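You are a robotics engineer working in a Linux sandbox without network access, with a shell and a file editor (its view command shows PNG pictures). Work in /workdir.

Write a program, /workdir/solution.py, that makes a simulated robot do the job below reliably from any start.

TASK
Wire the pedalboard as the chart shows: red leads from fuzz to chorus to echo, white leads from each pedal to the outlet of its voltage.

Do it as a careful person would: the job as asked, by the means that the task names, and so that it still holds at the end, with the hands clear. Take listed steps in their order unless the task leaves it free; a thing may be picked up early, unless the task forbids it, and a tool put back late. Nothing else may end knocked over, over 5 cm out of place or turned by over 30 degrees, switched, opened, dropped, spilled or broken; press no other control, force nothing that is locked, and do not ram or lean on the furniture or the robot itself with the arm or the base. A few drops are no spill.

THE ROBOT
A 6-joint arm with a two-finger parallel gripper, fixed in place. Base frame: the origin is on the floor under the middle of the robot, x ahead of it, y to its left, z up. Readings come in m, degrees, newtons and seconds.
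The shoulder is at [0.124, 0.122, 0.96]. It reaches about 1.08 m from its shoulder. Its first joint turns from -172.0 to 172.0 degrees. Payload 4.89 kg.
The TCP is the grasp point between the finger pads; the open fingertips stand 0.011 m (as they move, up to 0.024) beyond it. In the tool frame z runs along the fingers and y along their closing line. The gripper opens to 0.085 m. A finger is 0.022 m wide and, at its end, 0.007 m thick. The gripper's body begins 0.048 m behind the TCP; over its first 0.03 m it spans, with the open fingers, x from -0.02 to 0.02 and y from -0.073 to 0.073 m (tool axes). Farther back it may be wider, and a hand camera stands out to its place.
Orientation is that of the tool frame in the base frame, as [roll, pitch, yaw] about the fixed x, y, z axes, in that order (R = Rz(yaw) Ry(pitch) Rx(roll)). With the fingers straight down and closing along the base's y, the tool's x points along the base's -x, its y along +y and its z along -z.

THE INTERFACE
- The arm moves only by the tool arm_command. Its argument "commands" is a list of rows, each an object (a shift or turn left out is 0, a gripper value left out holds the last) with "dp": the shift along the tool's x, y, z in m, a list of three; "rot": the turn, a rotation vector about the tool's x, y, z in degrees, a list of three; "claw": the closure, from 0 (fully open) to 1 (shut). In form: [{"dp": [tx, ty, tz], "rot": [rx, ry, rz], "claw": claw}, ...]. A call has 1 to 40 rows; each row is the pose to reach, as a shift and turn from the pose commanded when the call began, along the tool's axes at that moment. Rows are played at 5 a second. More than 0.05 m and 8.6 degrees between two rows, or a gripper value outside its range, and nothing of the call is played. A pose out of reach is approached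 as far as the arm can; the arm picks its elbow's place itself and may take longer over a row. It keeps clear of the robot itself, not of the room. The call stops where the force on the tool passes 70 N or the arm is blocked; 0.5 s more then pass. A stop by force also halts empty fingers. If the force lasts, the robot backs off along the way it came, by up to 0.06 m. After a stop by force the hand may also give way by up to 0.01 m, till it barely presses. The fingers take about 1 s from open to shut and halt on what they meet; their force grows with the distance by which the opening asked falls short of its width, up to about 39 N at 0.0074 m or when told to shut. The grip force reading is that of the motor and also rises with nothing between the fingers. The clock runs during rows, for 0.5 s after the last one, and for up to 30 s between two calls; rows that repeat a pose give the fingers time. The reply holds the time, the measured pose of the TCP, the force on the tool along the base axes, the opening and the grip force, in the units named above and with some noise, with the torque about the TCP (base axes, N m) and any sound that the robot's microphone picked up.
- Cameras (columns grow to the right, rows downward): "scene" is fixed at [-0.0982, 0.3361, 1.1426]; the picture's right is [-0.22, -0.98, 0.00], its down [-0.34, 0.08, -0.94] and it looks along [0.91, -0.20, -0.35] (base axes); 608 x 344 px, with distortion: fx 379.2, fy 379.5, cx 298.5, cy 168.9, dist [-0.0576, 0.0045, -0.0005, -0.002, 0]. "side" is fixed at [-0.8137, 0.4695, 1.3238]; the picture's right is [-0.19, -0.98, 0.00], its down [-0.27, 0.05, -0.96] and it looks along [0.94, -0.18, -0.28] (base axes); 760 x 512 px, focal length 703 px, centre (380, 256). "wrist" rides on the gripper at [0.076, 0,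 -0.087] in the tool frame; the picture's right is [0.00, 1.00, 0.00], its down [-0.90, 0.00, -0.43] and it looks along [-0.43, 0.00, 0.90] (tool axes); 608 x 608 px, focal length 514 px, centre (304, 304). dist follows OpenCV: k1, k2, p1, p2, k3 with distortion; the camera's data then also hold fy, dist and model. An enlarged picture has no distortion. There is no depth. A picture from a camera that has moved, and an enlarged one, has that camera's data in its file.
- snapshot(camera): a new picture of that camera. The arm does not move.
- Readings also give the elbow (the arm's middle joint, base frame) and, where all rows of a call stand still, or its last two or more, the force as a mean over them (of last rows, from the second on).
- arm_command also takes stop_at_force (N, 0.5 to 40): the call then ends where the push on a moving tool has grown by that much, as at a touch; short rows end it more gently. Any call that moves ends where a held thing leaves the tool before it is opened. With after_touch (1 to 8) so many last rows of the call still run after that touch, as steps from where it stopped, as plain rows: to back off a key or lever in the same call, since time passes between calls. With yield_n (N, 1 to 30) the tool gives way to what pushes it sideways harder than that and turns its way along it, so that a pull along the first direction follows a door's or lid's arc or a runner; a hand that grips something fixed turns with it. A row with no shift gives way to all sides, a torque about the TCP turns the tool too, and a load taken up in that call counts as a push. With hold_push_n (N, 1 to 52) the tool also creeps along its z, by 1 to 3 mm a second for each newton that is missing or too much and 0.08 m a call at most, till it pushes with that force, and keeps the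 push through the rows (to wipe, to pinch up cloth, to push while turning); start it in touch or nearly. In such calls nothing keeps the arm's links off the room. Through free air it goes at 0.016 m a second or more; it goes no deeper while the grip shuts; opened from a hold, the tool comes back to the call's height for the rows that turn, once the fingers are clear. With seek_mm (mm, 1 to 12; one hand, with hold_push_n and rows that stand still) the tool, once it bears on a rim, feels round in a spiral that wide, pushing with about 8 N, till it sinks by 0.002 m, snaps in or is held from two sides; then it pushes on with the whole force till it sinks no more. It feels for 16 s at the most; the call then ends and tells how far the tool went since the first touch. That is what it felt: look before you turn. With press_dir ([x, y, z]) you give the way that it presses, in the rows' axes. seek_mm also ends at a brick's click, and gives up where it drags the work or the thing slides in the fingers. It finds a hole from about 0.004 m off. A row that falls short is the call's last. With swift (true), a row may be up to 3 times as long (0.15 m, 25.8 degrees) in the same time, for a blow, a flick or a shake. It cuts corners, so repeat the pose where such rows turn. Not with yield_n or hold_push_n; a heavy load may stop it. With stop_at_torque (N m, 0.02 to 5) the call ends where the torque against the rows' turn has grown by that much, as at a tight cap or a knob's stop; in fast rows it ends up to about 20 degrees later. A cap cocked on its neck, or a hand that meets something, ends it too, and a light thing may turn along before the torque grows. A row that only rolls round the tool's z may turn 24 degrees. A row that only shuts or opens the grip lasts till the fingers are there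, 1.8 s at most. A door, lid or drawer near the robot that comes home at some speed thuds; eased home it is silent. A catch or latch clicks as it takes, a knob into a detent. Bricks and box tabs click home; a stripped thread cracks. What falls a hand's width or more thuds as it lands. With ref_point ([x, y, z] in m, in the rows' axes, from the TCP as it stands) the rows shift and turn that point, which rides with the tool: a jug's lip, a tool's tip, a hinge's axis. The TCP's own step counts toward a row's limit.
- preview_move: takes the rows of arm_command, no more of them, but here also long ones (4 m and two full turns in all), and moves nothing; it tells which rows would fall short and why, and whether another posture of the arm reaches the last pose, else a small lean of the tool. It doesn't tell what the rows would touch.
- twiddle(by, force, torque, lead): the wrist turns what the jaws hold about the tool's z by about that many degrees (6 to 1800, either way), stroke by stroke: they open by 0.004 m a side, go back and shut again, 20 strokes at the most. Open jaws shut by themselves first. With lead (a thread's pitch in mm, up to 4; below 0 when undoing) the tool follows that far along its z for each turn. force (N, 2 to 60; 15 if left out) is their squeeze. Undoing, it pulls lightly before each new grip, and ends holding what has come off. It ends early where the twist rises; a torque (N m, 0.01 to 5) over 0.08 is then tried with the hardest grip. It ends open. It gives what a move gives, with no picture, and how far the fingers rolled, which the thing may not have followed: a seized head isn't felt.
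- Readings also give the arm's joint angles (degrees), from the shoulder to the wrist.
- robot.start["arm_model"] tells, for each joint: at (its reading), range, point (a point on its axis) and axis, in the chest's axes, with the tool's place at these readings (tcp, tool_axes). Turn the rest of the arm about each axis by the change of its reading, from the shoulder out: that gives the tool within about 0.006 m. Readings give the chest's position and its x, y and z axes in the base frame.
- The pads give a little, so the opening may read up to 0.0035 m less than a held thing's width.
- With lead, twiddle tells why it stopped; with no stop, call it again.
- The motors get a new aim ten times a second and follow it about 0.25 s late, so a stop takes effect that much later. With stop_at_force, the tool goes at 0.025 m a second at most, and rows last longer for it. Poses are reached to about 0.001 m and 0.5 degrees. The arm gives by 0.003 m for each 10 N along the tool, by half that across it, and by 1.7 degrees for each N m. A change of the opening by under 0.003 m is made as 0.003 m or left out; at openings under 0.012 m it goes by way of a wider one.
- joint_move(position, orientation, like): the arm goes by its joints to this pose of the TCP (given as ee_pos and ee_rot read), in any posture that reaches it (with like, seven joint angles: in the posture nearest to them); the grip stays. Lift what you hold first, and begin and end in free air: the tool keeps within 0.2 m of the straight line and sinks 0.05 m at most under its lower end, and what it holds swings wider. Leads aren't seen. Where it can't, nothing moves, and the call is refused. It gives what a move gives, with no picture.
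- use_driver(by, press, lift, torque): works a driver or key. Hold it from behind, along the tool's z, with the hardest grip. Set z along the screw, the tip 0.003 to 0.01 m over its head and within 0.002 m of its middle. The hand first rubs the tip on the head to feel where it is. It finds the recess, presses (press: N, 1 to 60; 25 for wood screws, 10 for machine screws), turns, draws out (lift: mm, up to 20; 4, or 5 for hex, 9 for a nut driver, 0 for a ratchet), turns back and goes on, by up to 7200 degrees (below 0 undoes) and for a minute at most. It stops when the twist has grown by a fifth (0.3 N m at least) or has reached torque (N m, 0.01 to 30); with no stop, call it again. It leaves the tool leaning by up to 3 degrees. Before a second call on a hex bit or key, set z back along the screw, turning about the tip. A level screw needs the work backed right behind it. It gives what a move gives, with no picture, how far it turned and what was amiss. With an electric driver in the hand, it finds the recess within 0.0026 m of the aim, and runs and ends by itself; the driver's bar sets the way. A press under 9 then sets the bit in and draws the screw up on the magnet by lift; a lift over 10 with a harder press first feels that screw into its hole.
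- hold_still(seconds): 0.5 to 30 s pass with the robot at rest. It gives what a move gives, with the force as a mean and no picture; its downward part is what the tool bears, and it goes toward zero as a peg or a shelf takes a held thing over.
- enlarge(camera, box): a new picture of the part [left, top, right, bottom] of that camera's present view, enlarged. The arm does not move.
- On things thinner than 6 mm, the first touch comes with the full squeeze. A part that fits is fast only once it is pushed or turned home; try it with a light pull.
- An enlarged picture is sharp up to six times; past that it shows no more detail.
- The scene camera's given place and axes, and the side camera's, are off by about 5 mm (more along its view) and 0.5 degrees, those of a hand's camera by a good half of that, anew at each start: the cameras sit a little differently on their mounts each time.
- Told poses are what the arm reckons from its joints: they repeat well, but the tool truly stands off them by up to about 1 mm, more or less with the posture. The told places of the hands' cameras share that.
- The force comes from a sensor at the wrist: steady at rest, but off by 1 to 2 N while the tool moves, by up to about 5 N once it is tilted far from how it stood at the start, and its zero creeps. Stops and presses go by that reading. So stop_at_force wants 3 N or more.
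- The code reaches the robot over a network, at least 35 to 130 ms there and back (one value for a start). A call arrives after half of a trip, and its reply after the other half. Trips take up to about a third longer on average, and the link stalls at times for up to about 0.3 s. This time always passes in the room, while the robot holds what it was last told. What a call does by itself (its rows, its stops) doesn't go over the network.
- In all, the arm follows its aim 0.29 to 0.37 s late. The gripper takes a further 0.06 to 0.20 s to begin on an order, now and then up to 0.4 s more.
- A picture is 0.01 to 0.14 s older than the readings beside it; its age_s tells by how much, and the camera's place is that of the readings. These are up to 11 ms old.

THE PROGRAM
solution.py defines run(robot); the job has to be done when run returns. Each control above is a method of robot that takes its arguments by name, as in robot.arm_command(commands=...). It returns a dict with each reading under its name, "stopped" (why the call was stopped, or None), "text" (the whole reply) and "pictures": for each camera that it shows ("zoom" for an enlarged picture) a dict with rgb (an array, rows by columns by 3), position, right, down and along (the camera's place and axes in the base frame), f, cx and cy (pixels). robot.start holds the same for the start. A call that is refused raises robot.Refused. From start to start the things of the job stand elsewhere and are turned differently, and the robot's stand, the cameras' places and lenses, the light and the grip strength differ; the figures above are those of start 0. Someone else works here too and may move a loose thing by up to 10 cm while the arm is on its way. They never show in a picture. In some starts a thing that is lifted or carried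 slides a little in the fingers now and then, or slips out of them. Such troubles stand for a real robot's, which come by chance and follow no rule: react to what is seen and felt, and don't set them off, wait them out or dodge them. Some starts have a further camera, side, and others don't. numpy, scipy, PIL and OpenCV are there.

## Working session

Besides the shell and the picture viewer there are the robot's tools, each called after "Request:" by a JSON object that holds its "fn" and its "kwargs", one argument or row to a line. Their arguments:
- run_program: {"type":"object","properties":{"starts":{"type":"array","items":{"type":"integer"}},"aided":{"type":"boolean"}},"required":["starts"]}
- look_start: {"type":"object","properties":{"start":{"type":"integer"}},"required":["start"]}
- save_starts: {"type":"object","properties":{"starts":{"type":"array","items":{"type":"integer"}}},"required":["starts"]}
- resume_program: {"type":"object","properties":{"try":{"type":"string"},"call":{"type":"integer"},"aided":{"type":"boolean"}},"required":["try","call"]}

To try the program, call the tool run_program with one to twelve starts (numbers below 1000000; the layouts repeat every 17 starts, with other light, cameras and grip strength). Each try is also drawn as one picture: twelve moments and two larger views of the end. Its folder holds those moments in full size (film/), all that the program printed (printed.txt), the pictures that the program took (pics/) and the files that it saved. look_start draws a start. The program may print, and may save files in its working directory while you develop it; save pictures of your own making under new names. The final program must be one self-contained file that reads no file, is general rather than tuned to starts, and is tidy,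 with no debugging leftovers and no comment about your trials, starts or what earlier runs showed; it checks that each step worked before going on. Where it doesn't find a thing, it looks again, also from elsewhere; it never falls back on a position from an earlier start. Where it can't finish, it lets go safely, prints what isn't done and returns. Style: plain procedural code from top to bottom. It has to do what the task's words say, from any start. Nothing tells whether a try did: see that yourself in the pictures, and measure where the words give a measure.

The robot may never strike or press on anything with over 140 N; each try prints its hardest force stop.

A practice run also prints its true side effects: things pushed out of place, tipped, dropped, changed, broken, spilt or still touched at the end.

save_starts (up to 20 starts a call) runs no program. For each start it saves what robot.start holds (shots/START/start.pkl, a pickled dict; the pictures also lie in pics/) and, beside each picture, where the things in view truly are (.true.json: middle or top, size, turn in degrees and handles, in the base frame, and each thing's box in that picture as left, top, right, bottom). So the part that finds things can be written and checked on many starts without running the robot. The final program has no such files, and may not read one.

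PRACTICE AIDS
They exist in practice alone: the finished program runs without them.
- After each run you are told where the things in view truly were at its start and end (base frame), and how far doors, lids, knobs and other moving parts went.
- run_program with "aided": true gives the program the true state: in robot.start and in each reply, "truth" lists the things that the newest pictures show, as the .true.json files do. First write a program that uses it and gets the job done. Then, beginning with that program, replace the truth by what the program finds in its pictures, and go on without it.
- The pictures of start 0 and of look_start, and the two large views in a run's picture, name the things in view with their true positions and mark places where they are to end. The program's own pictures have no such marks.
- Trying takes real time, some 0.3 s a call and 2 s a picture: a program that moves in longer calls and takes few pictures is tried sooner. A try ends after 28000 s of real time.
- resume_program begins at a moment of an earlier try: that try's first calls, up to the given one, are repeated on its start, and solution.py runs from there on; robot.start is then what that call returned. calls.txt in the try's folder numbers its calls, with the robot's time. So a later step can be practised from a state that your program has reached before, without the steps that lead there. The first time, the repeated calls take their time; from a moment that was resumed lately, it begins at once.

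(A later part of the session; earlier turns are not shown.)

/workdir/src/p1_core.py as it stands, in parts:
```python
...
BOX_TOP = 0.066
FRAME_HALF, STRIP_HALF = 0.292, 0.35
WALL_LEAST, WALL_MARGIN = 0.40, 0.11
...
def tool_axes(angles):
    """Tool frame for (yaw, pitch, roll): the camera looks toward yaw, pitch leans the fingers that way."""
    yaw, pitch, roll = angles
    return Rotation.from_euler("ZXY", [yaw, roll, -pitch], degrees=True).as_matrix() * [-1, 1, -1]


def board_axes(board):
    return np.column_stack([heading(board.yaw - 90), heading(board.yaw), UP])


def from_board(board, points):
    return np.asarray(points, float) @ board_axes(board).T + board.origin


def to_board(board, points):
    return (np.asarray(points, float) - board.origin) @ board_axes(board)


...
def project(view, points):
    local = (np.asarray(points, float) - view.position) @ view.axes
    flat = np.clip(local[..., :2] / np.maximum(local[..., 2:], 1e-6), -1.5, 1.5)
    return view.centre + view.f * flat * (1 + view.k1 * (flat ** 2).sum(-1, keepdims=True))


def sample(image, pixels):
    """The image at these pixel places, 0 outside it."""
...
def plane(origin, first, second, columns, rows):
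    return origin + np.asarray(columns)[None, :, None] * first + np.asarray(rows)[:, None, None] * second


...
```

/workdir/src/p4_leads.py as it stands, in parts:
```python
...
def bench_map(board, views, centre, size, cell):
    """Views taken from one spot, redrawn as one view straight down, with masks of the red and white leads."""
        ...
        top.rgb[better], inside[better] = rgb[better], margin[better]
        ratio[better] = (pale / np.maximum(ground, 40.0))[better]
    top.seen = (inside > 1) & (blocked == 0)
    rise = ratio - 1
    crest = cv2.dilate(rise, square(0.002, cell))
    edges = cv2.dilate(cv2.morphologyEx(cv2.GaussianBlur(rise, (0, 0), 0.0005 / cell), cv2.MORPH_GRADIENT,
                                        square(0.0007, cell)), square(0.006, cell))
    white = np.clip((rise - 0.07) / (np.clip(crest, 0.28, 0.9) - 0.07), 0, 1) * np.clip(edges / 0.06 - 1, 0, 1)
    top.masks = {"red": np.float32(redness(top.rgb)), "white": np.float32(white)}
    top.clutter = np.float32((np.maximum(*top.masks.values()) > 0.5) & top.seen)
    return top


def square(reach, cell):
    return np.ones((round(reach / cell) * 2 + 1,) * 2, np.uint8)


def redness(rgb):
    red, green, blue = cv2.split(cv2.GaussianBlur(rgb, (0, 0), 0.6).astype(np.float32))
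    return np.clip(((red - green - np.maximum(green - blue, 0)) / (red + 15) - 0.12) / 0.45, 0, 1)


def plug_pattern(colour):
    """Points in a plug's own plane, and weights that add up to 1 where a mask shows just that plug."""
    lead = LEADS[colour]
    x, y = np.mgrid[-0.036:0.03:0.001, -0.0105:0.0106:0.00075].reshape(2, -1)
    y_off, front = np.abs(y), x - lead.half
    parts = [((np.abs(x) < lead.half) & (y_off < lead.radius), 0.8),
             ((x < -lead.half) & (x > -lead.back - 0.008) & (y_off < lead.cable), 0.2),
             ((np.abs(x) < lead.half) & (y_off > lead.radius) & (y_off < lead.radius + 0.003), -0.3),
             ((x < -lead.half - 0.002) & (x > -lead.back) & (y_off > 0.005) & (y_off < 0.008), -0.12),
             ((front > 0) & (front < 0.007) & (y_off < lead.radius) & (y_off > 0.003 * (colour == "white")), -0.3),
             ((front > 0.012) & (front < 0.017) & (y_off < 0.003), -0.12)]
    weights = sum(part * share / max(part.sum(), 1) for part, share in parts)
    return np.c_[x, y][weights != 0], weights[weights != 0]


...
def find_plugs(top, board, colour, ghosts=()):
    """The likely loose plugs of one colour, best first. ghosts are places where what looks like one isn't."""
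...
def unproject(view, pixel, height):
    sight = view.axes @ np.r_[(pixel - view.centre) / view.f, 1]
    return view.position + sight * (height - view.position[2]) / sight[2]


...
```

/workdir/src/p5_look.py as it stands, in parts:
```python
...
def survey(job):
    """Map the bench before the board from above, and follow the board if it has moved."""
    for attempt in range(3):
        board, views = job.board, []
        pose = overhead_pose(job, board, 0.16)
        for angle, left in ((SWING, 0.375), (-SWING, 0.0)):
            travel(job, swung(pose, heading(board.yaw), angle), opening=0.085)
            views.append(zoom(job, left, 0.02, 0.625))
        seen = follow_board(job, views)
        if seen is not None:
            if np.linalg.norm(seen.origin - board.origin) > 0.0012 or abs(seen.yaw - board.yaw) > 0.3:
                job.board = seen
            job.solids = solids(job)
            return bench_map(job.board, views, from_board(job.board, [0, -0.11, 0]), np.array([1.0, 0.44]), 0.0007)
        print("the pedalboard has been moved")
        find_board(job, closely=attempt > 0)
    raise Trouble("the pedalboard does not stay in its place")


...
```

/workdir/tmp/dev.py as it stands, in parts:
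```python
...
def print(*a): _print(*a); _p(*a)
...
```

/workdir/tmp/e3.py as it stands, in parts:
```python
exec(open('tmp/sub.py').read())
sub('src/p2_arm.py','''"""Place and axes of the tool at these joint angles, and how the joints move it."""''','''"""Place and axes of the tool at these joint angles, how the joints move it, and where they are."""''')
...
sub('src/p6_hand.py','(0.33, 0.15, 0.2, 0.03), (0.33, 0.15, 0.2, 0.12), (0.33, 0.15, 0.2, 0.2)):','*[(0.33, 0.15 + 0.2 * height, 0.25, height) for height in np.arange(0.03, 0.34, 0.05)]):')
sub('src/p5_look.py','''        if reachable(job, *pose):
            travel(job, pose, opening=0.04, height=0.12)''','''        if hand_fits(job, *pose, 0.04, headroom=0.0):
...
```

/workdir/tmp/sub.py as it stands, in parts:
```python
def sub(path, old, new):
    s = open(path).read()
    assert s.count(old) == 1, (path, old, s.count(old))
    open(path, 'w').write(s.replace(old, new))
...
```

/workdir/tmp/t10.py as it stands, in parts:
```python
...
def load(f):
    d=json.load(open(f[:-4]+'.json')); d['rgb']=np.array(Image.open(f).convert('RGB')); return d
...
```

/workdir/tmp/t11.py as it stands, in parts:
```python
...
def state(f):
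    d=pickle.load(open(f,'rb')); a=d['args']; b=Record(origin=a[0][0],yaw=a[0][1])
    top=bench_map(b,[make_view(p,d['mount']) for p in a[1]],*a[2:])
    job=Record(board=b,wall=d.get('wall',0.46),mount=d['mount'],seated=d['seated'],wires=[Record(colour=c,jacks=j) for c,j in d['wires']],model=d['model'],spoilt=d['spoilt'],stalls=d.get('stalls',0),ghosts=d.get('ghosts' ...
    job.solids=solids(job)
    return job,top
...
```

```bash
cd /workdir && cat tmp/dev.py; echo ------; cat tmp/e4.py; echo -----; cat tmp/t11.py; echo ----; cat tmp/t20.py; echo ----; cat tmp/mk.py; ls runs | tail -30
```

```text
# ---- development logging
import pickle as _pk, time as _time
np.set_printoptions(suppress=True)
_log = []
def _p(*a): open('moves.txt', 'a').write(' '.join(map(str, a)) + '\n')
_print = print
def print(*a): _print(*a); _p(*a)
def _tb(job, p): return np.round(to_board(job.board, p) * 1000).astype(int).tolist()
def _wrap(name, before=None, after=None):
    real = globals()[name]
    def spy(*a, **k):
        if before: before(*a, **k)
        r = real(*a, **k)
        if after: after(r, *a, **k)
        return r
    globals()[name] = spy
_n = [0]
def _save(name, top, ends=(), job=None):
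    im = top.rgb.copy()
    for e in ends:
        cv2.polylines(im, [np.int32(project(top, e.path))], False, (0, 0, 255), 1)
        cv2.arrowedLine(im, tuple(np.int32(project(top, e.place))), tuple(np.int32(project(top, e.place + 0.04 * heading(e.yaw)))), (0, 255, 0), 1)
    cv2.imwrite(f'{_n[0]:02d}{name}.jpg', im[:, :, ::-1])
def _bm(r, board, views, centre, size, cell):
    r.args = ((board.origin, board.yaw), [dict(v.picture) for v in views], centre, size, cell)
_wrap('bench_map', after=_bm)
def _sv(r, job):
    _n[0] += 1
    _p(f'--- round {_n[0]} t={job.reply["time_s"]}')
    _save('s', r)
    _pk.dump(dict(args=r.args, mount=job.mount, seated=dict(job.seated), wires=[(w.colour, w.jacks) for w in job.wires], model=job.model, spoilt=list(job.spoilt), allowed=dict(job.allowed), wall=job.wall, snapped=set(job.snapped), tops=job.tops, stalls=job.stalls, ghosts=list(job.ghosts), board=(job.board.origin, job.board.yaw), truth=job.reply.get('truth')), open(f'{_n[0]:02d}s.pkl', 'wb'))
_wrap('survey', after=_sv)
def _cl(r, job, place, yaw, lean=0):
    _n.append(0); _save(f'c{len(_n)}', r); _pk.dump(dict(args=r.args, mount=job.mount), open(f'{_n[0]:02d}c{len(_n)}.pkl', 'wb'))
_wrap('close_look', after=_cl)
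def _le(r, job, top, wire):
    _save('s', top, r)
    _p('  ends', wire.jacks, [(_tb(job, e.place)[:2], round(e.yaw - job.board.yaw), e.found, round(min(e.margin, 999))) for e in r])
_wrap('loose_ends', after=_le)
_gaps = []
def _sg(r, top, board, colour, jack): _gaps.append(None if r > 1 else round(r * 1000, 1))
_wrap('seat_gap', after=_sg)
def _cs(r, job, top, closely): (print if closely or not r else _p)('  gaps', [g if g is None else float(g) for g in _gaps]); _gaps.clear()
_wrap('check_seats', after=_cs)
def _fb(r, job, views):
    if r is None: return
    d, t = (to_board(job.board, r.origin)[:2] * 1000).round(1), round(r.yaw - job.board.yaw, 2)
    (print if np.linalg.norm(d) > 1.2 or abs(t) > 0.3 else _p)('  board', d, t)
_wrap('adjust', after=lambda r, job, s: _p('  adjust', len(s), round(r, 2), (job.mount * 1000).round(1), job.board.origin.round(4)))
_wrap('follow_board', after=_fb)
_wrap('push_home', after=lambda r, job, lead, home, rest: (_p if job.snap and _f[0] < 19 else print)('    at', round(1000 * (job.place - home) @ heading(job.board.yaw), 1), (to_board(job.board, job.place) - to_board(job.board, home))[[0, 2]].round(4) * 1000, 'SNAP' if job.snap else 'NO SNAP', 'Fmax', _f[0]))
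_f = [0]
_wrap('enter', before=lambda *a: _f.__setitem__(0, 0))
_wrap('plug_in', before=lambda job, top, end, grip: print(_n[0], 'PLUG', *_tb(job, end.place)[:2], round(end.yaw - job.board.yaw), '>', *end.jack, 'm', round(min(end.margin, 999)), *(['tilt', round(end.tilt, 1), 'z', _tb(job, end.place)[2]] if end.tilt or _tb(job, end.place)[2] > 7 else [])))
_wrap('shift_lead', before=lambda job, top, end: print(_n[0], 'SHIFT', end.colour, *_tb(job, end.place)[:2], round(end.yaw - job.board.yaw)))
_wrap('open_pose', after=lambda r, job, top, end, g: r and print('   w', round(g.width * 1000), 'bare' if g.bare else '', *_tb(job, g.pose[0])[:2], g.pose[1].round(), '>', *_tb(job, r[0])[:2], round(r[1][0])))
_wrap('take', after=lambda r, job, grip: _p('   bench', round(1000 * r, 1), 'width', job.reply['grip_width'], job.reply['grip_force']))
_wrap('press_again', before=lambda job, jack, gap: print(_n[0], 'PRESS', jack, gap))
def _nt(r, job, reply):
    heard = [l for l in reply.get('text', '').split('\n') if l.startswith('heard') or 'since the first' in l]
    st = reply.get('stopped')
    _log.append(f"{reply['time_s']} {(to_board(job.board, job.place) * 1000).round(1) if job.board else ''} {job.angles.round(1)} F{(np.array(reply['force']) @ board_axes(job.board)).round(1) if job.board else ''} w{reply['grip_width']} {heard} {(st or '')[:70]}")
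    open('moves.txt', 'a').write(_log[-1] + '\n')
    _f[0] = max(_f[0], round(float(np.linalg.norm(reply['force']))))
    if [h for h in heard if h != 'heard: snap'] or (st and job.held and to_board(job.board, job.place)[2] > 0.036) or (st and 'force' not in st): print('    ', reply['time_s'], *_tb(job, job.place), 'w', reply['grip_width'], [h[-28:] for h in heard], (st or '')[8:50])
_wrap('note', after=_nt)
def _ca(r, job, *a):
    _n.append(0); cv2.imwrite(f'{_n[0]:02d}h{len(_n)}.jpg', look(job).rgb[:, :, ::-1])
_wrap('carry', after=_ca)
_wrap('hoist', after=_ca)
_wrap('landing', after=lambda r, *a: print('   land', (r[:2] * 1000).round()))
_wrap('lift_off', after=lambda r, job, top, end, level: _p('   lift', round(1000 * (r[0] - job.place) @ heading(end.yaw))))
_wrap('free_pinned', after=lambda r, *a: r and print('freed'))
------

def run(robot):
    job = new_job(robot)
    job.wires = plan_wiring(find_board(job, closely=True))
    top = survey(job); job.wall = wall_place(top, job.board); board = job.board
    ends = loose_ends(job, top, job.wires[2])
    end = min(ends, key=lambda end: effort(job, top, end))
    view, plug = look_at_plug(job, end)
    end.place, end.yaw = plug.place, end.yaw + wrap(plug.yaw - end.yaw)
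    take(job, plug_grip(job, view, end))
    lead = LEADS['white']; height = 0.5; level = 0.082; angles = np.array([board.yaw, 3, 0])
    def plugs():
        r = robot.snapshot(camera='scene'); t = r['truth']; t = t['things'] if isinstance(t, dict) else t
        return [(to_board(board, x['centre']), x) for x in t if x['name'] == 'power plug']
    fixed = [p for p, _ in plugs() if np.linalg.norm(p - to_board(board, job.place)) > 0.05 and np.linalg.norm(p - to_board(board, end.path[-1])) > 0.05]
    for jx, sx, sy in ((0.071, -0.30, -0.09), (-0.107, -0.36, -0.09), (0.213, -0.13, -0.08), (-0.107, -0.42, -0.09)):
        for name, turn, dy, power in (('A', 0, 0.06, 1), ('B', -90, 0, 1), ('C', -45, 0.04, 1), ('D', -90, 0, 0.7)):
            start = to_board(board, job.place)
            move(job, within_reach(job, from_board(board, [start[0], -0.08, height]), job.angles), step=0.015)
            trailing = np.array([board.yaw + turn, 10, 0]); goal = np.array([jx, -0.045, 0]); spot = np.array([sx, sy + dy, 0])
            ways = []
            for sine, cosine in [heading(90 - a)[:2] for a in range(0, 91, 15)]:
                way = np.r_[spot[0] + sine * (jx - sx), spot[1] + (1 - cosine) ** 2 * (goal[1] - spot[1]) - (0.08 * sine * cosine if turn == 0 else 0), level + abs(cosine) ** power * (height - level)]
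                ways.append(within_reach(job, from_board(board, way), angles + abs(cosine) ** 0.5 * (trailing - angles)))
            move(job, ways[0], step=0.012, settle=5)
            for way in ways[1:]: move(job, way, step=0.008)
            move(job, (job.place - 0.022 * UP + 0.027 * heading(board.yaw), angles), step=0.008)
            here = to_board(board, job.place)
            _print(name, jx, (sx, sy), [((p * 1000).round().astype(int).tolist(), x['tilt']) for p, x in plugs() if np.linalg.norm(p - here) > 0.05 and all(np.linalg.norm(p - f) > 0.012 for f in fixed)])
            cv2.imwrite(f'z{len(_n):02d}.jpg', np.array(robot.snapshot(camera='scene')['pictures']['scene']['rgb'])[:, :, ::-1]); _n.append(0)
-----
import sys,pickle,glob,time
exec(''.join(open(f).read() for f in sorted(glob.glob('src/p*.py'))))
np.set_printoptions(suppress=True,linewidth=200)
def state(f):
    d=pickle.load(open(f,'rb')); a=d['args']; b=Record(origin=a[0][0],yaw=a[0][1])
    top=bench_map(b,[make_view(p,d['mount']) for p in a[1]],*a[2:])
    job=Record(board=b,wall=d.get('wall',0.46),mount=d['mount'],seated=d['seated'],wires=[Record(colour=c,jacks=j) for c,j in d['wires']],model=d['model'],spoilt=d['spoilt'],stalls=d.get('stalls',0),ghosts=d.get('ghosts',[]))
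    job.solids=solids(job)
    return job,top
if __name__=='__main__':
  for f in sys.argv[1:]:
    job,top=state(f)
    wire=next((w for w in job.wires if not set(w.jacks)<=set(job.seated)),None)
    if wire is None: continue
    print(f,[(np.round(to_board(job.board,p.place)[:2]*1000).tolist(),round(p.score,2)) for p in find_plugs(top,job.board,wire.colour)])
    for e in loose_ends(job,top,wire): print('   ',np.round(to_board(job.board,e.place)[:2]*1000),round(e.yaw-job.board.yaw),e.found,round(min(e.margin,999)),e.jack,round(effort(job,top,e),2),plug_grip(job,top,e) is not None)
----
exec(open('tmp/t11.py').read().split("if __name__")[0])
def draw(job,ways,force=6):
    for p,a in ways: print('      ',(to_board(job.board,p)*1000).round(),(a-[job.board.yaw,0,0]).round(),reachable(job,p,a))
for f in sys.argv[1:]:
    job,top=state(f'runs/{f}s.pkl')
    wire=next((w for w in job.wires if not set(w.jacks)<=set(job.seated)),None)
    ends=loose_ends(job,top,wire); print(f)
    for e in ends: print('   ',np.round(to_board(job.board,e.place)[:2]*1000),round(e.yaw-job.board.yaw),e.found,e.whole,e.jack,round(effort(job,top,e),2),plug_grip(job,top,e) is not None)
    e=min(ends,key=lambda e:effort(job,top,e)); g=plug_grip(job,top,e)
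    if g and not e.anchor:
        job.place,job.angles=g.pose; job.held=g.width
        print('   landing',landing(job,top,e).round(3))
        hoist(job,top,e,from_board(job.board,jack_place(e.jack)-[0,0.065,0]),np.array([job.board.yaw,3,0]))
----
"""mk.py RUN ROUND [body.py]: solution.py that goes on from that round of that run"""
import sys,pickle,glob,re,numpy as np
run,n=sys.argv[1],int(sys.argv[2]); d=pickle.load(open(f'runs/{run}/{n:02d}s.pkl','rb'))
t=float(re.search(rf'--- round {n} t=([\d.]+)',open(f'runs/{run}/moves.txt').read())[1])
calls=[l.split() for l in open(f'runs/{run}/calls.txt')]
c=min((c for c in calls if c[-1]=='arm_command'),key=lambda c:abs(float(c[1])-t))
src=''.join(open(f).read() for f in sorted(glob.glob('src/p*.py')))+open('tmp/dev.py').read()
body=open(sys.argv[3]).read() if len(sys.argv)>3 else '    print(wire_board(job))\n'
model={k:(np.asarray(v).tolist()) for k,v in d['model'].items()}
src+=f'''

def run(robot):
    robot.start.setdefault("arm_model", {model!r})
    robot.start.setdefault("chest position", {model['chest']!r})
    robot.start["pictures"] = robot.snapshot(camera="wrist")["pictures"]
    job = new_job(robot)
    job.model = {model!r}; job.model["chest"] = np.array(job.model["chest"])
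    job.mount = np.array({d['mount'].tolist()!r}); job.board = Record(origin=np.array({d['board'][0].tolist()!r}), yaw={float(d['board'][1])!r})
    job.seated = {d['seated']!r}; job.allowed = dict.fromkeys(job.seated, HOME_GAP); job.snapped = set(job.seated)
    job.wall = {float(d.get('wall',0.44))!r}
    job.wires = [Record(colour=c, jacks=j) for c, j in {d['wires']!r}]
{body}'''
open('solution.py','w').write(src); print(run,'call',c[0])
011_start20
011_start29
012_start19
012_start21
012_start22
012_start23
012_start24
012_start37
013_start24
014_start24
015_start19
016_start37
017_start25
017_start26
017_start27
017_start28
017_start36
017_start40
018_start26
018_start27
018_start28
019_start30
019_start31
019_start32
019_start33
019_start34
019_start35
020_start33
021_start33
021_start35
```

```bash
cd /workdir && cat runs/021_start33/printed.txt | cut -c1-200; cat runs/021_start35/printed.txt | cut -c1-200; ls runs/021_start33 | head -50; cat tmp/m2.py
```

```text
A 0.071 (-0.3, -0.09) [([-217, -87, 6], 90)]
B 0.071 (-0.3, -0.09) [([-236, -95, 6], 90)]
C 0.071 (-0.3, -0.09) [([-192, -86, 6], 90)]
D 0.071 (-0.3, -0.09) [([-189, -92, 6], 90)]
A -0.107 (-0.36, -0.09) [([-275, -98, 6], 90)]
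B -0.107 (-0.36, -0.09) [([-370, -88, 6], 90)]
C -0.107 (-0.36, -0.09) [([-313, -83, 6], 90)]
D -0.107 (-0.36, -0.09) [([-390, -82, 6], 90)]
A 0.213 (-0.13, -0.08) [([-11, -93, 6], 90)]
B 0.213 (-0.13, -0.08) [([-62, -83, 6], 90)]
C 0.213 (-0.13, -0.08) [([-53, -73, 6], 90)]
D 0.213 (-0.13, -0.08) [([-108, -73, 6], 90)]
A -0.107 (-0.42, -0.09) [([-310, -97, 6], 90)]
B -0.107 (-0.42, -0.09) [([-457, -80, 6], 90)]
C -0.107 (-0.42, -0.09) [([-436, -68, 6], 90)]
D -0.107 (-0.42, -0.09) [([-371, -89, 6], 90)]
A 0.071 (-0.3, -0.09) [([-211, -91, 6], 90)]
B 0.071 (-0.3, -0.09) [([-312, -83, 6], 90)]
C 0.071 (-0.3, -0.09) [([-290, -69, 6], 90)]
D 0.071 (-0.3, -0.09) [([-241, -91, 6], 90)]
A -0.107 (-0.36, -0.09) [([-401, -71, 6], 90)]
B -0.107 (-0.36, -0.09) [([-437, -95, 6], 90)]
C -0.107 (-0.36, -0.09) [([-427, -75, 6], 90)]
D -0.107 (-0.36, -0.09) [([-419, -91, 6], 90)]
A 0.213 (-0.13, -0.08) [([-50, -75, 6], 90)]
B 0.213 (-0.13, -0.08) [([-110, -98, 6], 90)]
C 0.213 (-0.13, -0.08) [([-82, -72, 6], 90)]
D 0.213 (-0.13, -0.08) [([-95, -99, 6], 89)]
A -0.107 (-0.42, -0.09) [([-357, -74, 6], 90)]
B -0.107 (-0.42, -0.09) [([-483, -91, 6], 90)]
C -0.107 (-0.42, -0.09) [([-459, -67, 6], 90)]
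D -0.107 (-0.42, -0.09) [([-393, -69, 6], 90)]
01c2.jpg
01c2.pkl
01s.jpg
01s.pkl
calls.txt
film
film.png
moves.txt
pics
printed.txt
solution.py
z02.jpg
z03.jpg
z04.jpg
z05.jpg
z06.jpg
z07.jpg
z08.jpg
z09.jpg
z10.jpg
z11.jpg
z12.jpg
z13.jpg
z14.jpg
z15.jpg
z16.jpg
z17.jpg
import sys,cv2,numpy as np,glob
ims=[]
for n in sys.argv[1:]:
    f=sorted(glob.glob(f'runs/{n}*.jpg'))[0]; im=cv2.imread(f)
    if im.shape[1]>1000: im=im[110:580,130:1330]; im=cv2.resize(im,(800,313),interpolation=cv2.INTER_AREA)
    else: im=cv2.resize(im,(313,313),interpolation=cv2.INTER_AREA)
    cv2.putText(im,f[5:-4],(5,20),0,0.7,(0,255,255),2); ims.append(im)
rows=[[]]
for im in ims:
    if sum(i.shape[1] for i in rows[-1])+im.shape[1]>1600: rows.append([])
    rows[-1].append(im)
cv2.imwrite('tmp/a.png',np.vstack([np.hstack(r+[np.zeros((313,1600-sum(i.shape[1] for i in r),3),np.uint8)]) for r in rows]))
```

```bash
cd /workdir && python3 tmp/m2.py 019_start30/01s 019_start31/01s 019_start32/01s 019_start33/01s 019_start34/01s 019_start35/01s 018_start26/01s 018_start27/01s; python3 - <<'E'
import cv2,numpy as np,glob
fs=['019_start30','019_start31','019_start32','019_start33','019_start34','019_start35','018_start26','018_start27','018_start28','017_start25','017_start36','017_start40']
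ims=[cv2.resize(cv2.imread(f'runs/{f}/01s.jpg'),(571,251),interpolation=cv2.INTER_AREA) for f in fs]
cv2.imwrite('tmp/a.png',np.vstack([np.hstack(ims[i:i+3]) for i in range(0,12,3)]))
E
```

```text
(no output)
```

View /workdir/tmp/a.png

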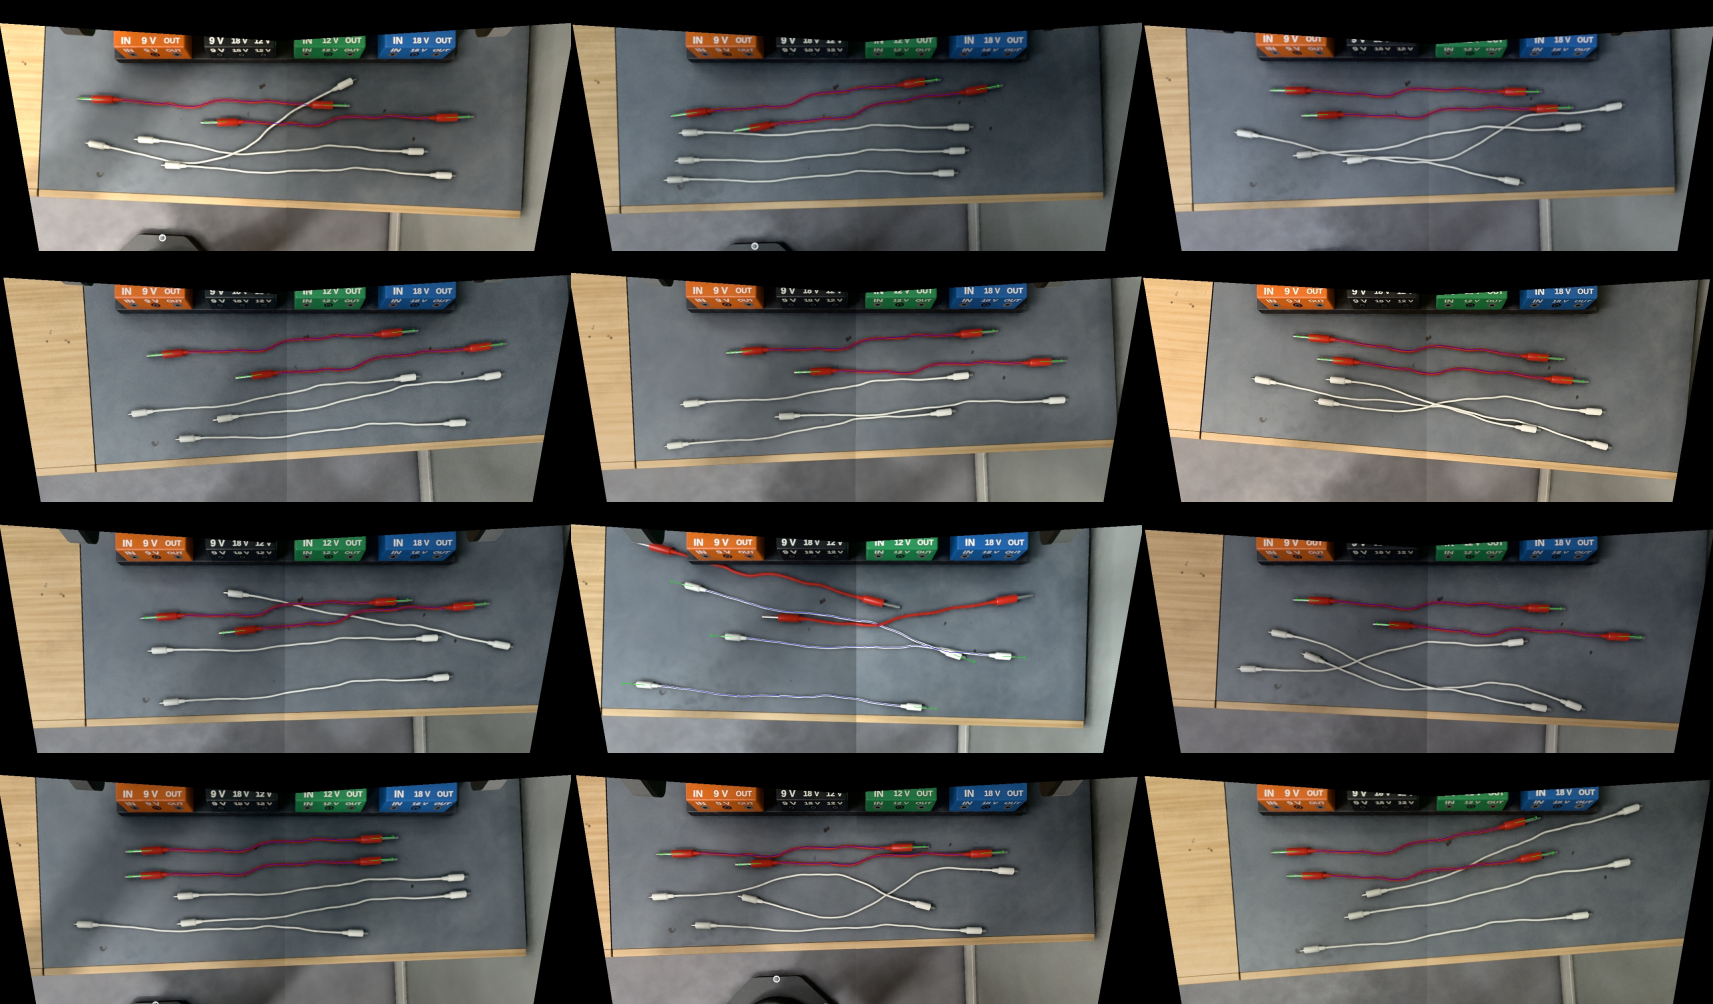

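```bash
cd /workdir && cat runs/019_start31/printed.txt | cut -c1-150 | head -40; grep -n "held back" -B16 runs/019_start31/moves.txt | cut -c1-170 | head -60
```

```text
1 PLUG -279 -87 98 > chorus -1 m 155
   land [-231.  -70.]
2 PLUG -272 -79 65 > fuzz 1 m 107 tilt 3.5 z 8
3 SHIFT red 210 -48 -80
   w 13 bare 210 -51 [-37.   0.  10.] > 211 -79 -37
4 PLUG 210 -79 -81 > echo -1 m 153
   land [-89. -70.]
5 SHIFT red -142 -117 80
   w 13  -142 -117 [-57.   0.   0.] > -120 -88 -72
6 PLUG -105 -80 71 > chorus 1 m 156 tilt 3.1 z 7
7 PLUG -290 -122 93 > echo 0 m 70
   land [-99. -70.]
     541.6 -171 -70 500 w 0.0111 [] in row 18: the force on the tool changed b
the lead is held back
8 PLUG -316 -205 91 > echo 0 m 144
   land [-89. -70.]
9 PLUG -202 -98 78 > supply 0 m 124 tilt 34.6 z 14
10 PLUG -169 -251 97 > chorus 0 m 65
the fingers do not hold what they should
the plug is not where it seemed to be
12 PLUG -320 -120 98 > chorus 0 m 7 tilt 9.0 z 8
   land [-274.  -70.]
13 PLUG -298 -69 102 > supply 1 m 129 tilt 21.6 z 10
     981.5 -34 -24 59 w 0.0115 [] in row 9: the force on the tool changed by
     988.7 -33 -18 60 w 0.0115 ['ch: [0.0025, 0.0017, 0.0004]'] in row 10: it sank and bears again, or is 
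14 PLUG -297 -171 92 > fuzz 0 m 138
   land [143. -90.]
15 SHIFT white 169 -95 -27
   w 11  169 -95 [17.  0.  0.] > 150 -88 17
the fingers do not hold what they should
16 SHIFT white 160 -92 -20
   w 4  143 -130 [-3.  0.  0.] > 103 -151 -3
17 SHIFT white 139 -123 -30
   w 11  142 -118 [13.  0.  0.] > 48 -95 13
18 PLUG 42 -99 -24 > supply -1 m 134 tilt 9.8 z 8
     1294.0 -106 -20 58 w 0.0111 ['h: [0.0022, 0.0018, -0.0003]'] in row 10: it sank and bears again, or is 
     1296.3 -106 -19 58 w 0.0111 [] in row 9: the force on the tool changed by
    at -2.3 [ 1.1 -0.9] NO SNAP Fmax 6
19 PRESS ('supply', -1) 0.004010268494205112
  gaps [-3.9, -3.4, 4.3, 4.0, 4.0]
259-507.9 [-285.7 -122.1   25.5] [136.1   2.9   0.2] F[-0.4 -0.6 -0.6] w0.0229 [] 
260-509.9 [-285.9 -122.1   25.6] [136.1   2.5  -0.1] F[-0.1 -0.6 -0.7] w0.0111 [] 
261-   bench -0.5 width 0.0111 27.9
262-   lift 30
263-   land [-99. -70.]
264-513.4 [-315.3 -123.6   82.1] [136.1   2.9   0.2] F[ 1.  -0.4 -0.6] w0.0111 [] 
265-517.0 [-315.8 -114.5  152.4] [136.1   5.6  -0.4] F[ 0.6 -0.3 -0.5] w0.0111 [] 
266-520.5 [-315.9 -106.1  222.1] [136.    8.1   0.1] F[ 1.1  0.1 -0.5] w0.0111 [] 
267-524.0 [-315.9  -97.1  291.2] [136.4  11.1  -0.3] F[ 1. -1.  0.] w0.0111 [] 
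268-527.6 [-316.   -87.7  361.3] [136.   14.4   0.3] F[ 1.4 -0.5  0.1] w0.0111 [] 
269-531.3 [-315.8  -79.6  430.9] [135.9  16.9  -0.2] F[ 1.8 -0.3 -0.6] w0.0111 [] 
270-534.8 [-315.5  -70.   500.2] [136.3  20.    0. ] F[ 2.4 -1.1 -0.8] w0.0111 [] 
271-541.6 [-171.   -70.5  500.3] [13.8 20.   0.2] F[-1.7  1.   0.9] w0.0111 [] stopped in row 18: the force on the tool changed by as much as was ask
272-     541.6 -171 -70 500 w 0.0111 [] in row 18: the force on the tool changed b
273-561.5 [-315.2 -112.8  170.2] [136.4   6.1  -0.3] F[ 0.7 -0.1  0. ] w0.0111 [] 
274-565.7 [-315.2 -124.7   83.1] [136.4   2.8  -0.1] F[0.2 0.6 0.4] w0.0111 [] 
275:the lead is held back
```

```bash
cd /workdir && python3 - <<'E'
import re,glob,numpy as np
exec(open('src/p1_core.py').read())
np.set_printoptions(suppress=True,precision=2,linewidth=200)
for run in ['019_start31','019_start30','018_start26','018_start27','019_start35','019_start33']:
    rows=[];yaw=None
    import pickle
    d=pickle.load(open(f'runs/{run}/01s.pkl','rb')); b=Record(origin=d['board'][0],yaw=d['board'][1])
    for l in open(f'runs/{run}/moves.txt'):
        m=re.match(r'([\d.]+) \[(.*?)\] \[(.*?)\] F\[(.*?)\] w([\d.]+) \[\] *$',l)
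        if m:
            t=float(m[1]);p,a,f=[np.array(m[i].split(),float) for i in (2,3,4)]
            if p[2]>75 and t<900: rows.append((t,p,a,board_axes(b)@f,float(m[5])))
    R=np.array([tool_axes(r[2]) for r in rows]);F=np.array([r[3] for r in rows]);T=np.array([r[0] for r in rows]);W=np.array([r[4] for r in rows])
    A=np.concatenate([R,np.tile(np.eye(3),(len(R),1,1))],axis=2)
    free=W>0.016
    x=np.linalg.lstsq(A[free].reshape(-1,6),F[free].ravel(),rcond=None)[0]
    res=F-A@x
    print(run,len(rows),x,'rms',res[free].std(0),'raw',F[free].std(0),'held pct',np.percentile(np.linalg.norm(res[~free],axis=1),[50,90,99]))
E
```

```text
019_start31 208 [-0.4  -0.4   2.56 -0.55  0.23  2.55] rms [0.73 1.15 1.34] raw [0.56 1.36 1.48] held pct [2.07 3.51 4.4 ]
019_start30 209 [ 0.07  0.05  2.23 -0.33 -0.35  1.7 ] rms [0.62 0.51 0.61] raw [0.82 0.68 0.56] held pct [0.95 1.61 3.93]
018_start26 212 [-0.13  0.11  0.32  0.17 -0.3  -0.35] rms [0.48 0.47 0.92] raw [0.52 0.41 0.94] held pct [0.78 1.47 2.  ]
018_start27 220 [ 0.22  0.31  0.76 -0.53  0.16  0.78] rms [0.48 0.74 0.94] raw [0.43 0.82 0.98] held pct [0.86 1.56 2.21]
019_start35 225 [ 0.09  0.29 -1.2   0.22 -0.21 -1.25] rms [0.53 0.7  0.68] raw [0.4  0.84 0.73] held pct [0.95 1.48 2.16]
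019_start33 209 [ 0.16  0.09 -1.13  0.53  0.26 -1.42] rms [0.54 0.53 0.42] raw [0.71 0.39 0.47] held pct [0.64 1.11 1.35]
```

```bash
cd /workdir && cp -r src tmp/src_v4 && cat tmp/sub.py && python3 - <<'E'
exec(open('tmp/sub.py').read())
sub('src/p4_leads.py','''    top.masks = {"red": np.float32(redness(top.rgb)), "white": np.float32(white)}
    top.clutter = np.float32((np.maximum(*top.masks.values()) > 0.5) & top.seen)
    return top
''','''    wood = woodiness(top.rgb)
    bench = np.cumsum(cv2.morphologyEx(np.uint8(wood > 0.9), cv2.MORPH_OPEN, square(0.002, cell))[::-1], axis=0)[::-1] > 0
    bench = cv2.morphologyEx(np.uint8(bench), cv2.MORPH_CLOSE, square(0.03, cell)) > 0
    bench |= (to_board(board, grid)[..., 1] > -STRIP_DEPTH) | (len(views) == 1)
    top.masks = {"red": np.float32(redness(top.rgb) * bench), "white": np.float32(white * (1 - wood) * bench)}
    top.clutter = np.float32((np.maximum(*top.masks.values()) > 0.5) & top.seen | ~bench)
    return top
''')
sub('src/p4_leads.py','''def plug_pattern(colour):''','''def woodiness(rgb):
    red, green, blue = cv2.split(cv2.GaussianBlur(rgb, (0, 0), 0.6).astype(np.float32))
    return np.clip((np.minimum(red - blue, 3 * (green - blue)) / (red + 15) - 0.2) / 0.1, 0, 1)


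def plug_pattern(colour):''')
sub('src/p1_core.py','FRAME_HALF, STRIP_HALF = 0.292, 0.35','FRAME_HALF, STRIP_HALF, STRIP_DEPTH = 0.292, 0.35, 0.2')
E
cat > tmp/t22.py <<'E'
exec(open('tmp/t11.py').read().split("if __name__")[0])
ims=[]
for f in sys.argv[1:]:
    job,top=state(f'runs/{f}s.pkl')
    im=top.rgb//2
    im[...,1]=np.maximum(im[...,1],np.uint8(255*top.masks['white']));im[...,0]=np.maximum(im[...,0],np.uint8(255*top.masks['red']));im[...,2]=np.maximum(im[...,2],np.uint8(200*top.clutter))
    for p in find_plugs(top,job.board,'white'): cv2.putText(im,f'{p.score:.2f}',tuple(np.int32(project(top,p.place))),0,1,(255,255,0),2)
    ims.append(cv2.resize(im[:,:,::-1],(571,251),interpolation=cv2.INTER_AREA))
while len(ims)%3: ims.append(ims[0]*0)
cv2.imwrite('tmp/a.png',np.vstack([np.hstack(ims[i:i+3]) for i in range(0,len(ims),3)]))
E
python3 tmp/t22.py 019_start30/01 019_start31/10 019_start32/01 019_start33/01 019_start34/12 019_start35/01 018_start26/01 018_start27/01 018_start28/01 017_start25/01 019_start33/12 019_start35/12
```

```text
def sub(path, old, new):
    s = open(path).read()
    assert s.count(old) == 1, (path, old, s.count(old))
    open(path, 'w').write(s.replace(old, new))
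def between(path, a, b, new):
    s = open(path).read()
    i = s.index(a); j = s.index(b, i) if b else len(s)
    open(path, 'w').write(s[:i] + new + s[j:])
```

View /workdir/tmp/a.png

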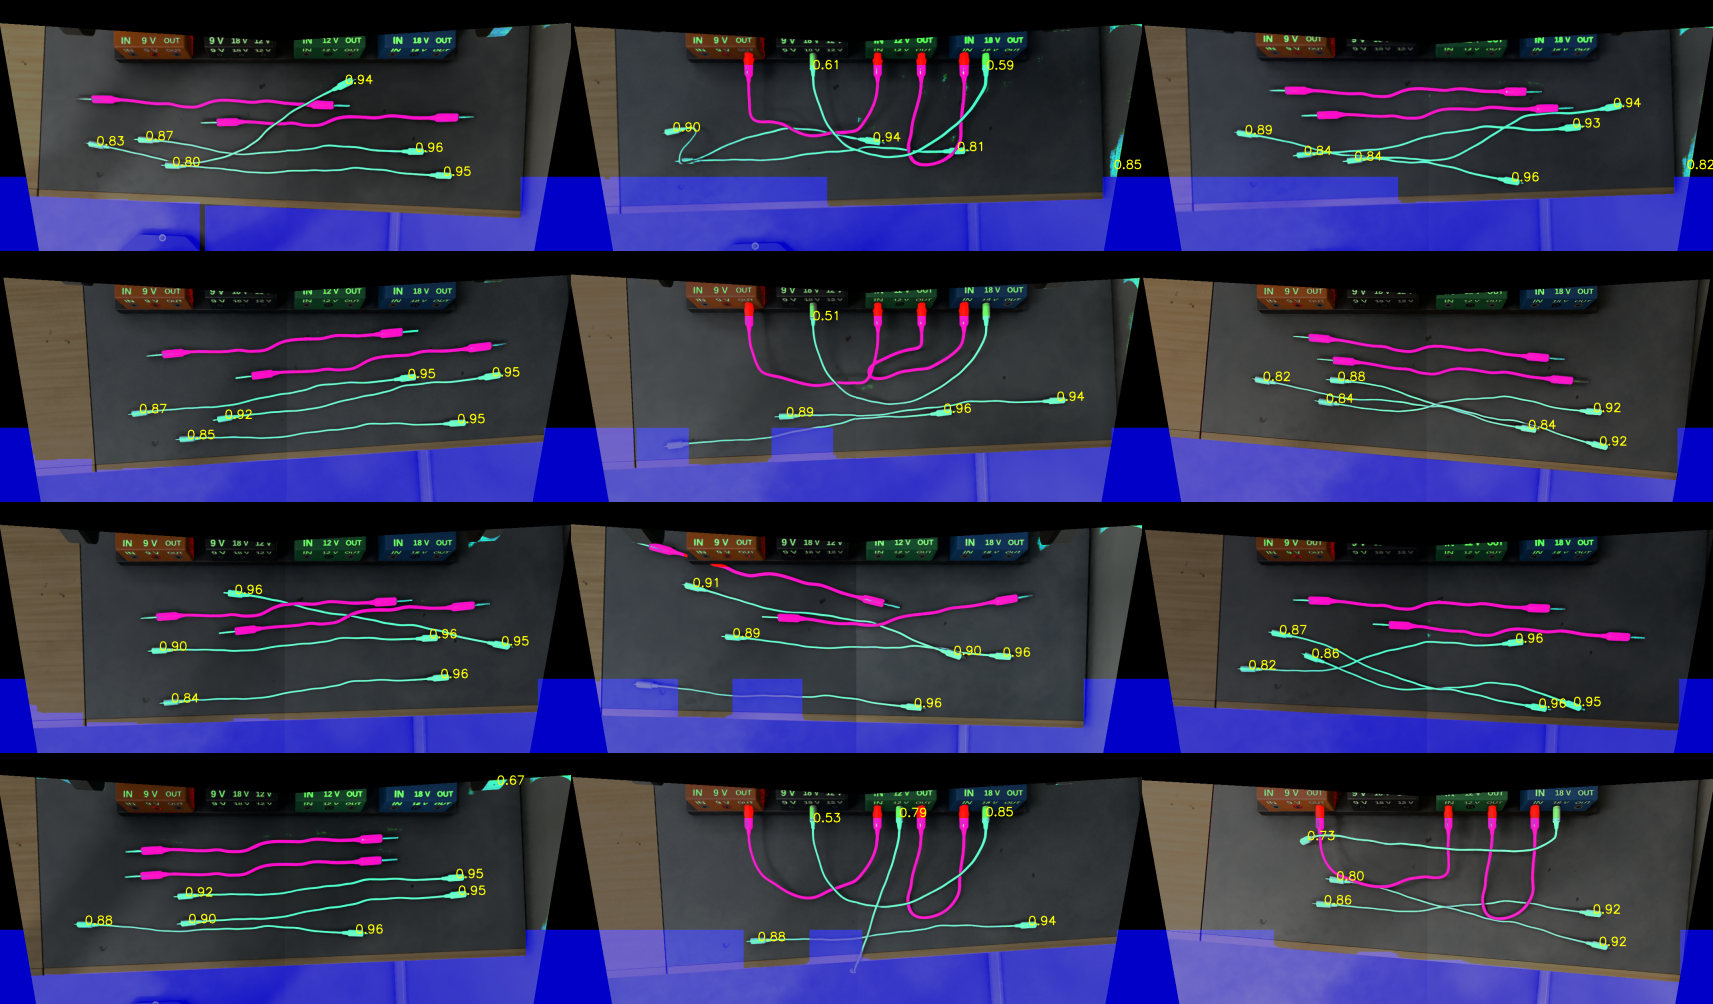

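```bash
cd /workdir && cp tmp/src_v4/p4_leads.py tmp/src_v4/p1_core.py src/ && python3 - <<'E'
exec(open('tmp/sub.py').read())
sub('src/p4_leads.py','''def square(reach, cell):''','''def keep_to_bench(top, board):
    """Find the bench's wooden front edge; blank the masks on wood, beyond that edge and at the wall, which count as taken."""
    red, green, blue = cv2.split(cv2.GaussianBlur(top.rgb, (0, 0), 0.6).astype(np.float32))
    wood = np.clip((np.minimum(red - blue, 3 * (green - blue)) / (red + 15) - 0.15) / 0.15, 0, 1)
    along, inward = board_axes(board).T[:2]
    ys, slopes = np.arange(-0.326, -0.15, 0.002), np.arange(-0.3, 0.3, 0.005)
    lines = np.array([plane(board.origin, along + slope * inward, inward, np.arange(-0.35, 0.35, 0.01), ys) for slope in slopes])
    profiles = sample(wood, project(top, lines)).mean(-1)
    steps = profiles[:, 3:] - profiles[:, :-3]
    slope, row = np.unravel_index(steps.argmax(), steps.shape)
    corner = to_board(board, unproject(top, np.zeros(2), board.origin[2]))
    y, x = np.indices(wood.shape) * np.array([-top.cell, top.cell])[:, None, None] + corner[1::-1, None, None]
    bench = (x < WALL_LEAST + 0.03) & ((y > ys[row + 2] + slopes[slope] * x) | (steps.max() < 0.2))
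    top.masks = {"red": top.masks["red"] * bench, "white": top.masks["white"] * bench * (1 - wood ** 2)}
    top.clutter = np.float32((np.maximum(*top.masks.values()) > 0.5) & top.seen | ~bench)
    return top


def square(reach, cell):''')
sub('src/p5_look.py','''            return bench_map(job.board, views, from_board(job.board, [0, -0.11, 0]), np.array([1.0, 0.44]), 0.0007)
''','''            top = bench_map(job.board, views, from_board(job.board, [0, -0.11, 0]), np.array([1.0, 0.44]), 0.0007)
            return keep_to_bench(top, job.board)
''')
sub('tmp/t11.py',"*a[2:])\n","*a[2:]); top=keep_to_bench(top,b)\n")
E
python3 tmp/t22.py 019_start30/01 019_start31/10 019_start32/01 019_start33/01 019_start34/12 019_start35/01 018_start26/01 018_start27/01 018_start28/01 017_start25/01 019_start33/12 019_start35/12 017_start40/01 017_start36/01 012_start19/01
```

```text
(no output)
```

View /workdir/tmp/a.png

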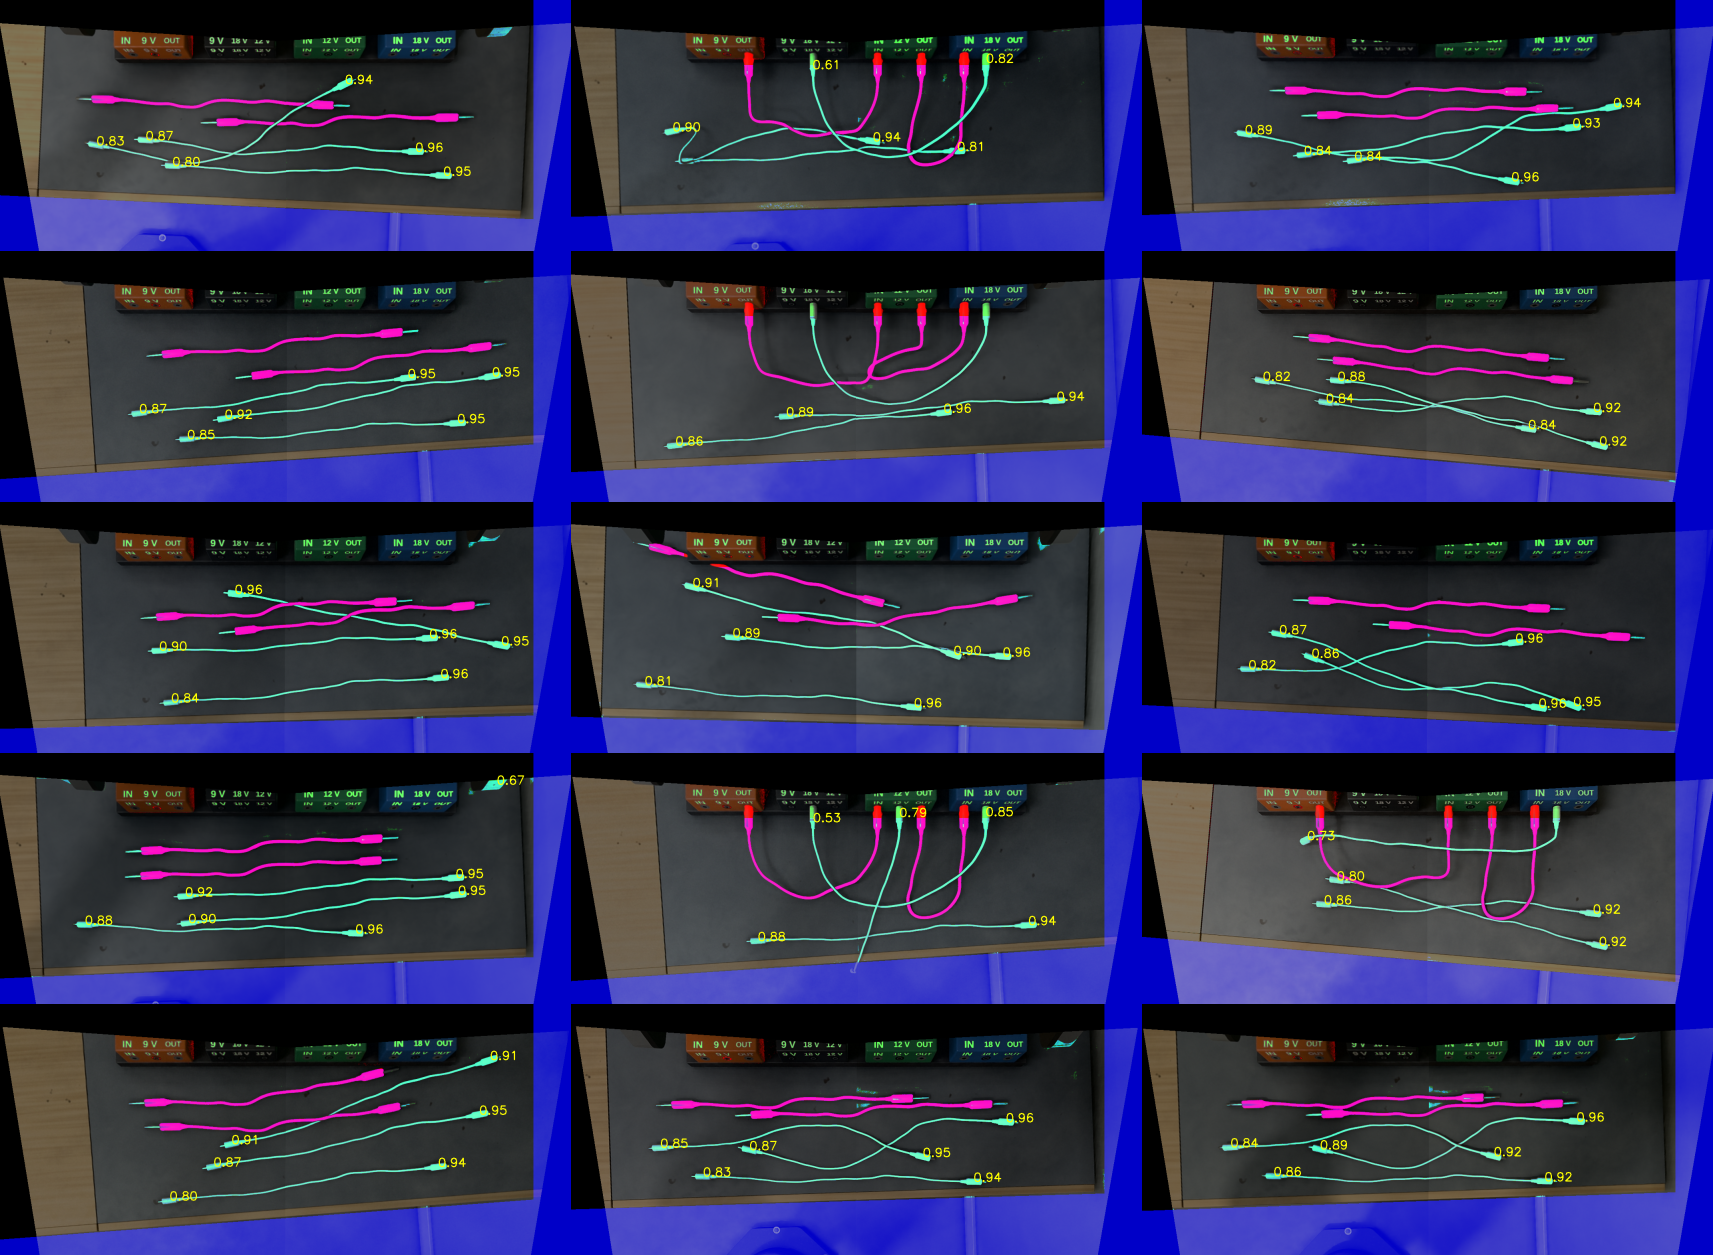

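```bash
cd /workdir && grep -l "has been moved" runs/*/printed.txt; grep -h "  board " runs/0{0[6-9],1*}_*/printed.txt | sort | uniq | awk '{print}' | head -40; grep -h -i "moved\|someone" runs/*/printed.txt | sort | uniq -c | head
```

```text
runs/009_start0/printed.txt
runs/012_start23/printed.txt
runs/017_start26/printed.txt
runs/017_start28/printed.txt
  board [ 0.2 -1.2] -0.31
  board [ 0.6 -1.3] 0.29
  board [ 0.6 -1.4] 0.25
  board [ 0.9 -1.5] -0.65
  board [ 1.  -1.6] 0.37
  board [ 1.3 -1.9] 0.25
  board [ 1.3 -2.4] 0.59
  board [ 1.4 -2.4] 0.36
  board [ 1.5 -1.7] -0.61
  board [ 1.9 -0. ] 0.19
  board [ 2.2 -1.3] 0.03
  board [ 3.1 -5.1] 0.92
  board [-0.  -0.2] 0.33
  board [-0.3 -0.1] -0.83
  board [-0.4  0.4] -0.32
  board [-0.5 -1.7] -0.01
  board [-0.9  1. ] 0.18
  board [-1.2 -1. ] -0.27
  board [-2.2  4.7] -1.06
  board [-2.8  1.3] -0.34
  board [0.1 1.2] 0.04
  board [0.3 1.2] 0.09
  board [0.5 1.1] 0.09
     56 the lead can't be moved from where it lies
     10 the pedalboard has been moved
```

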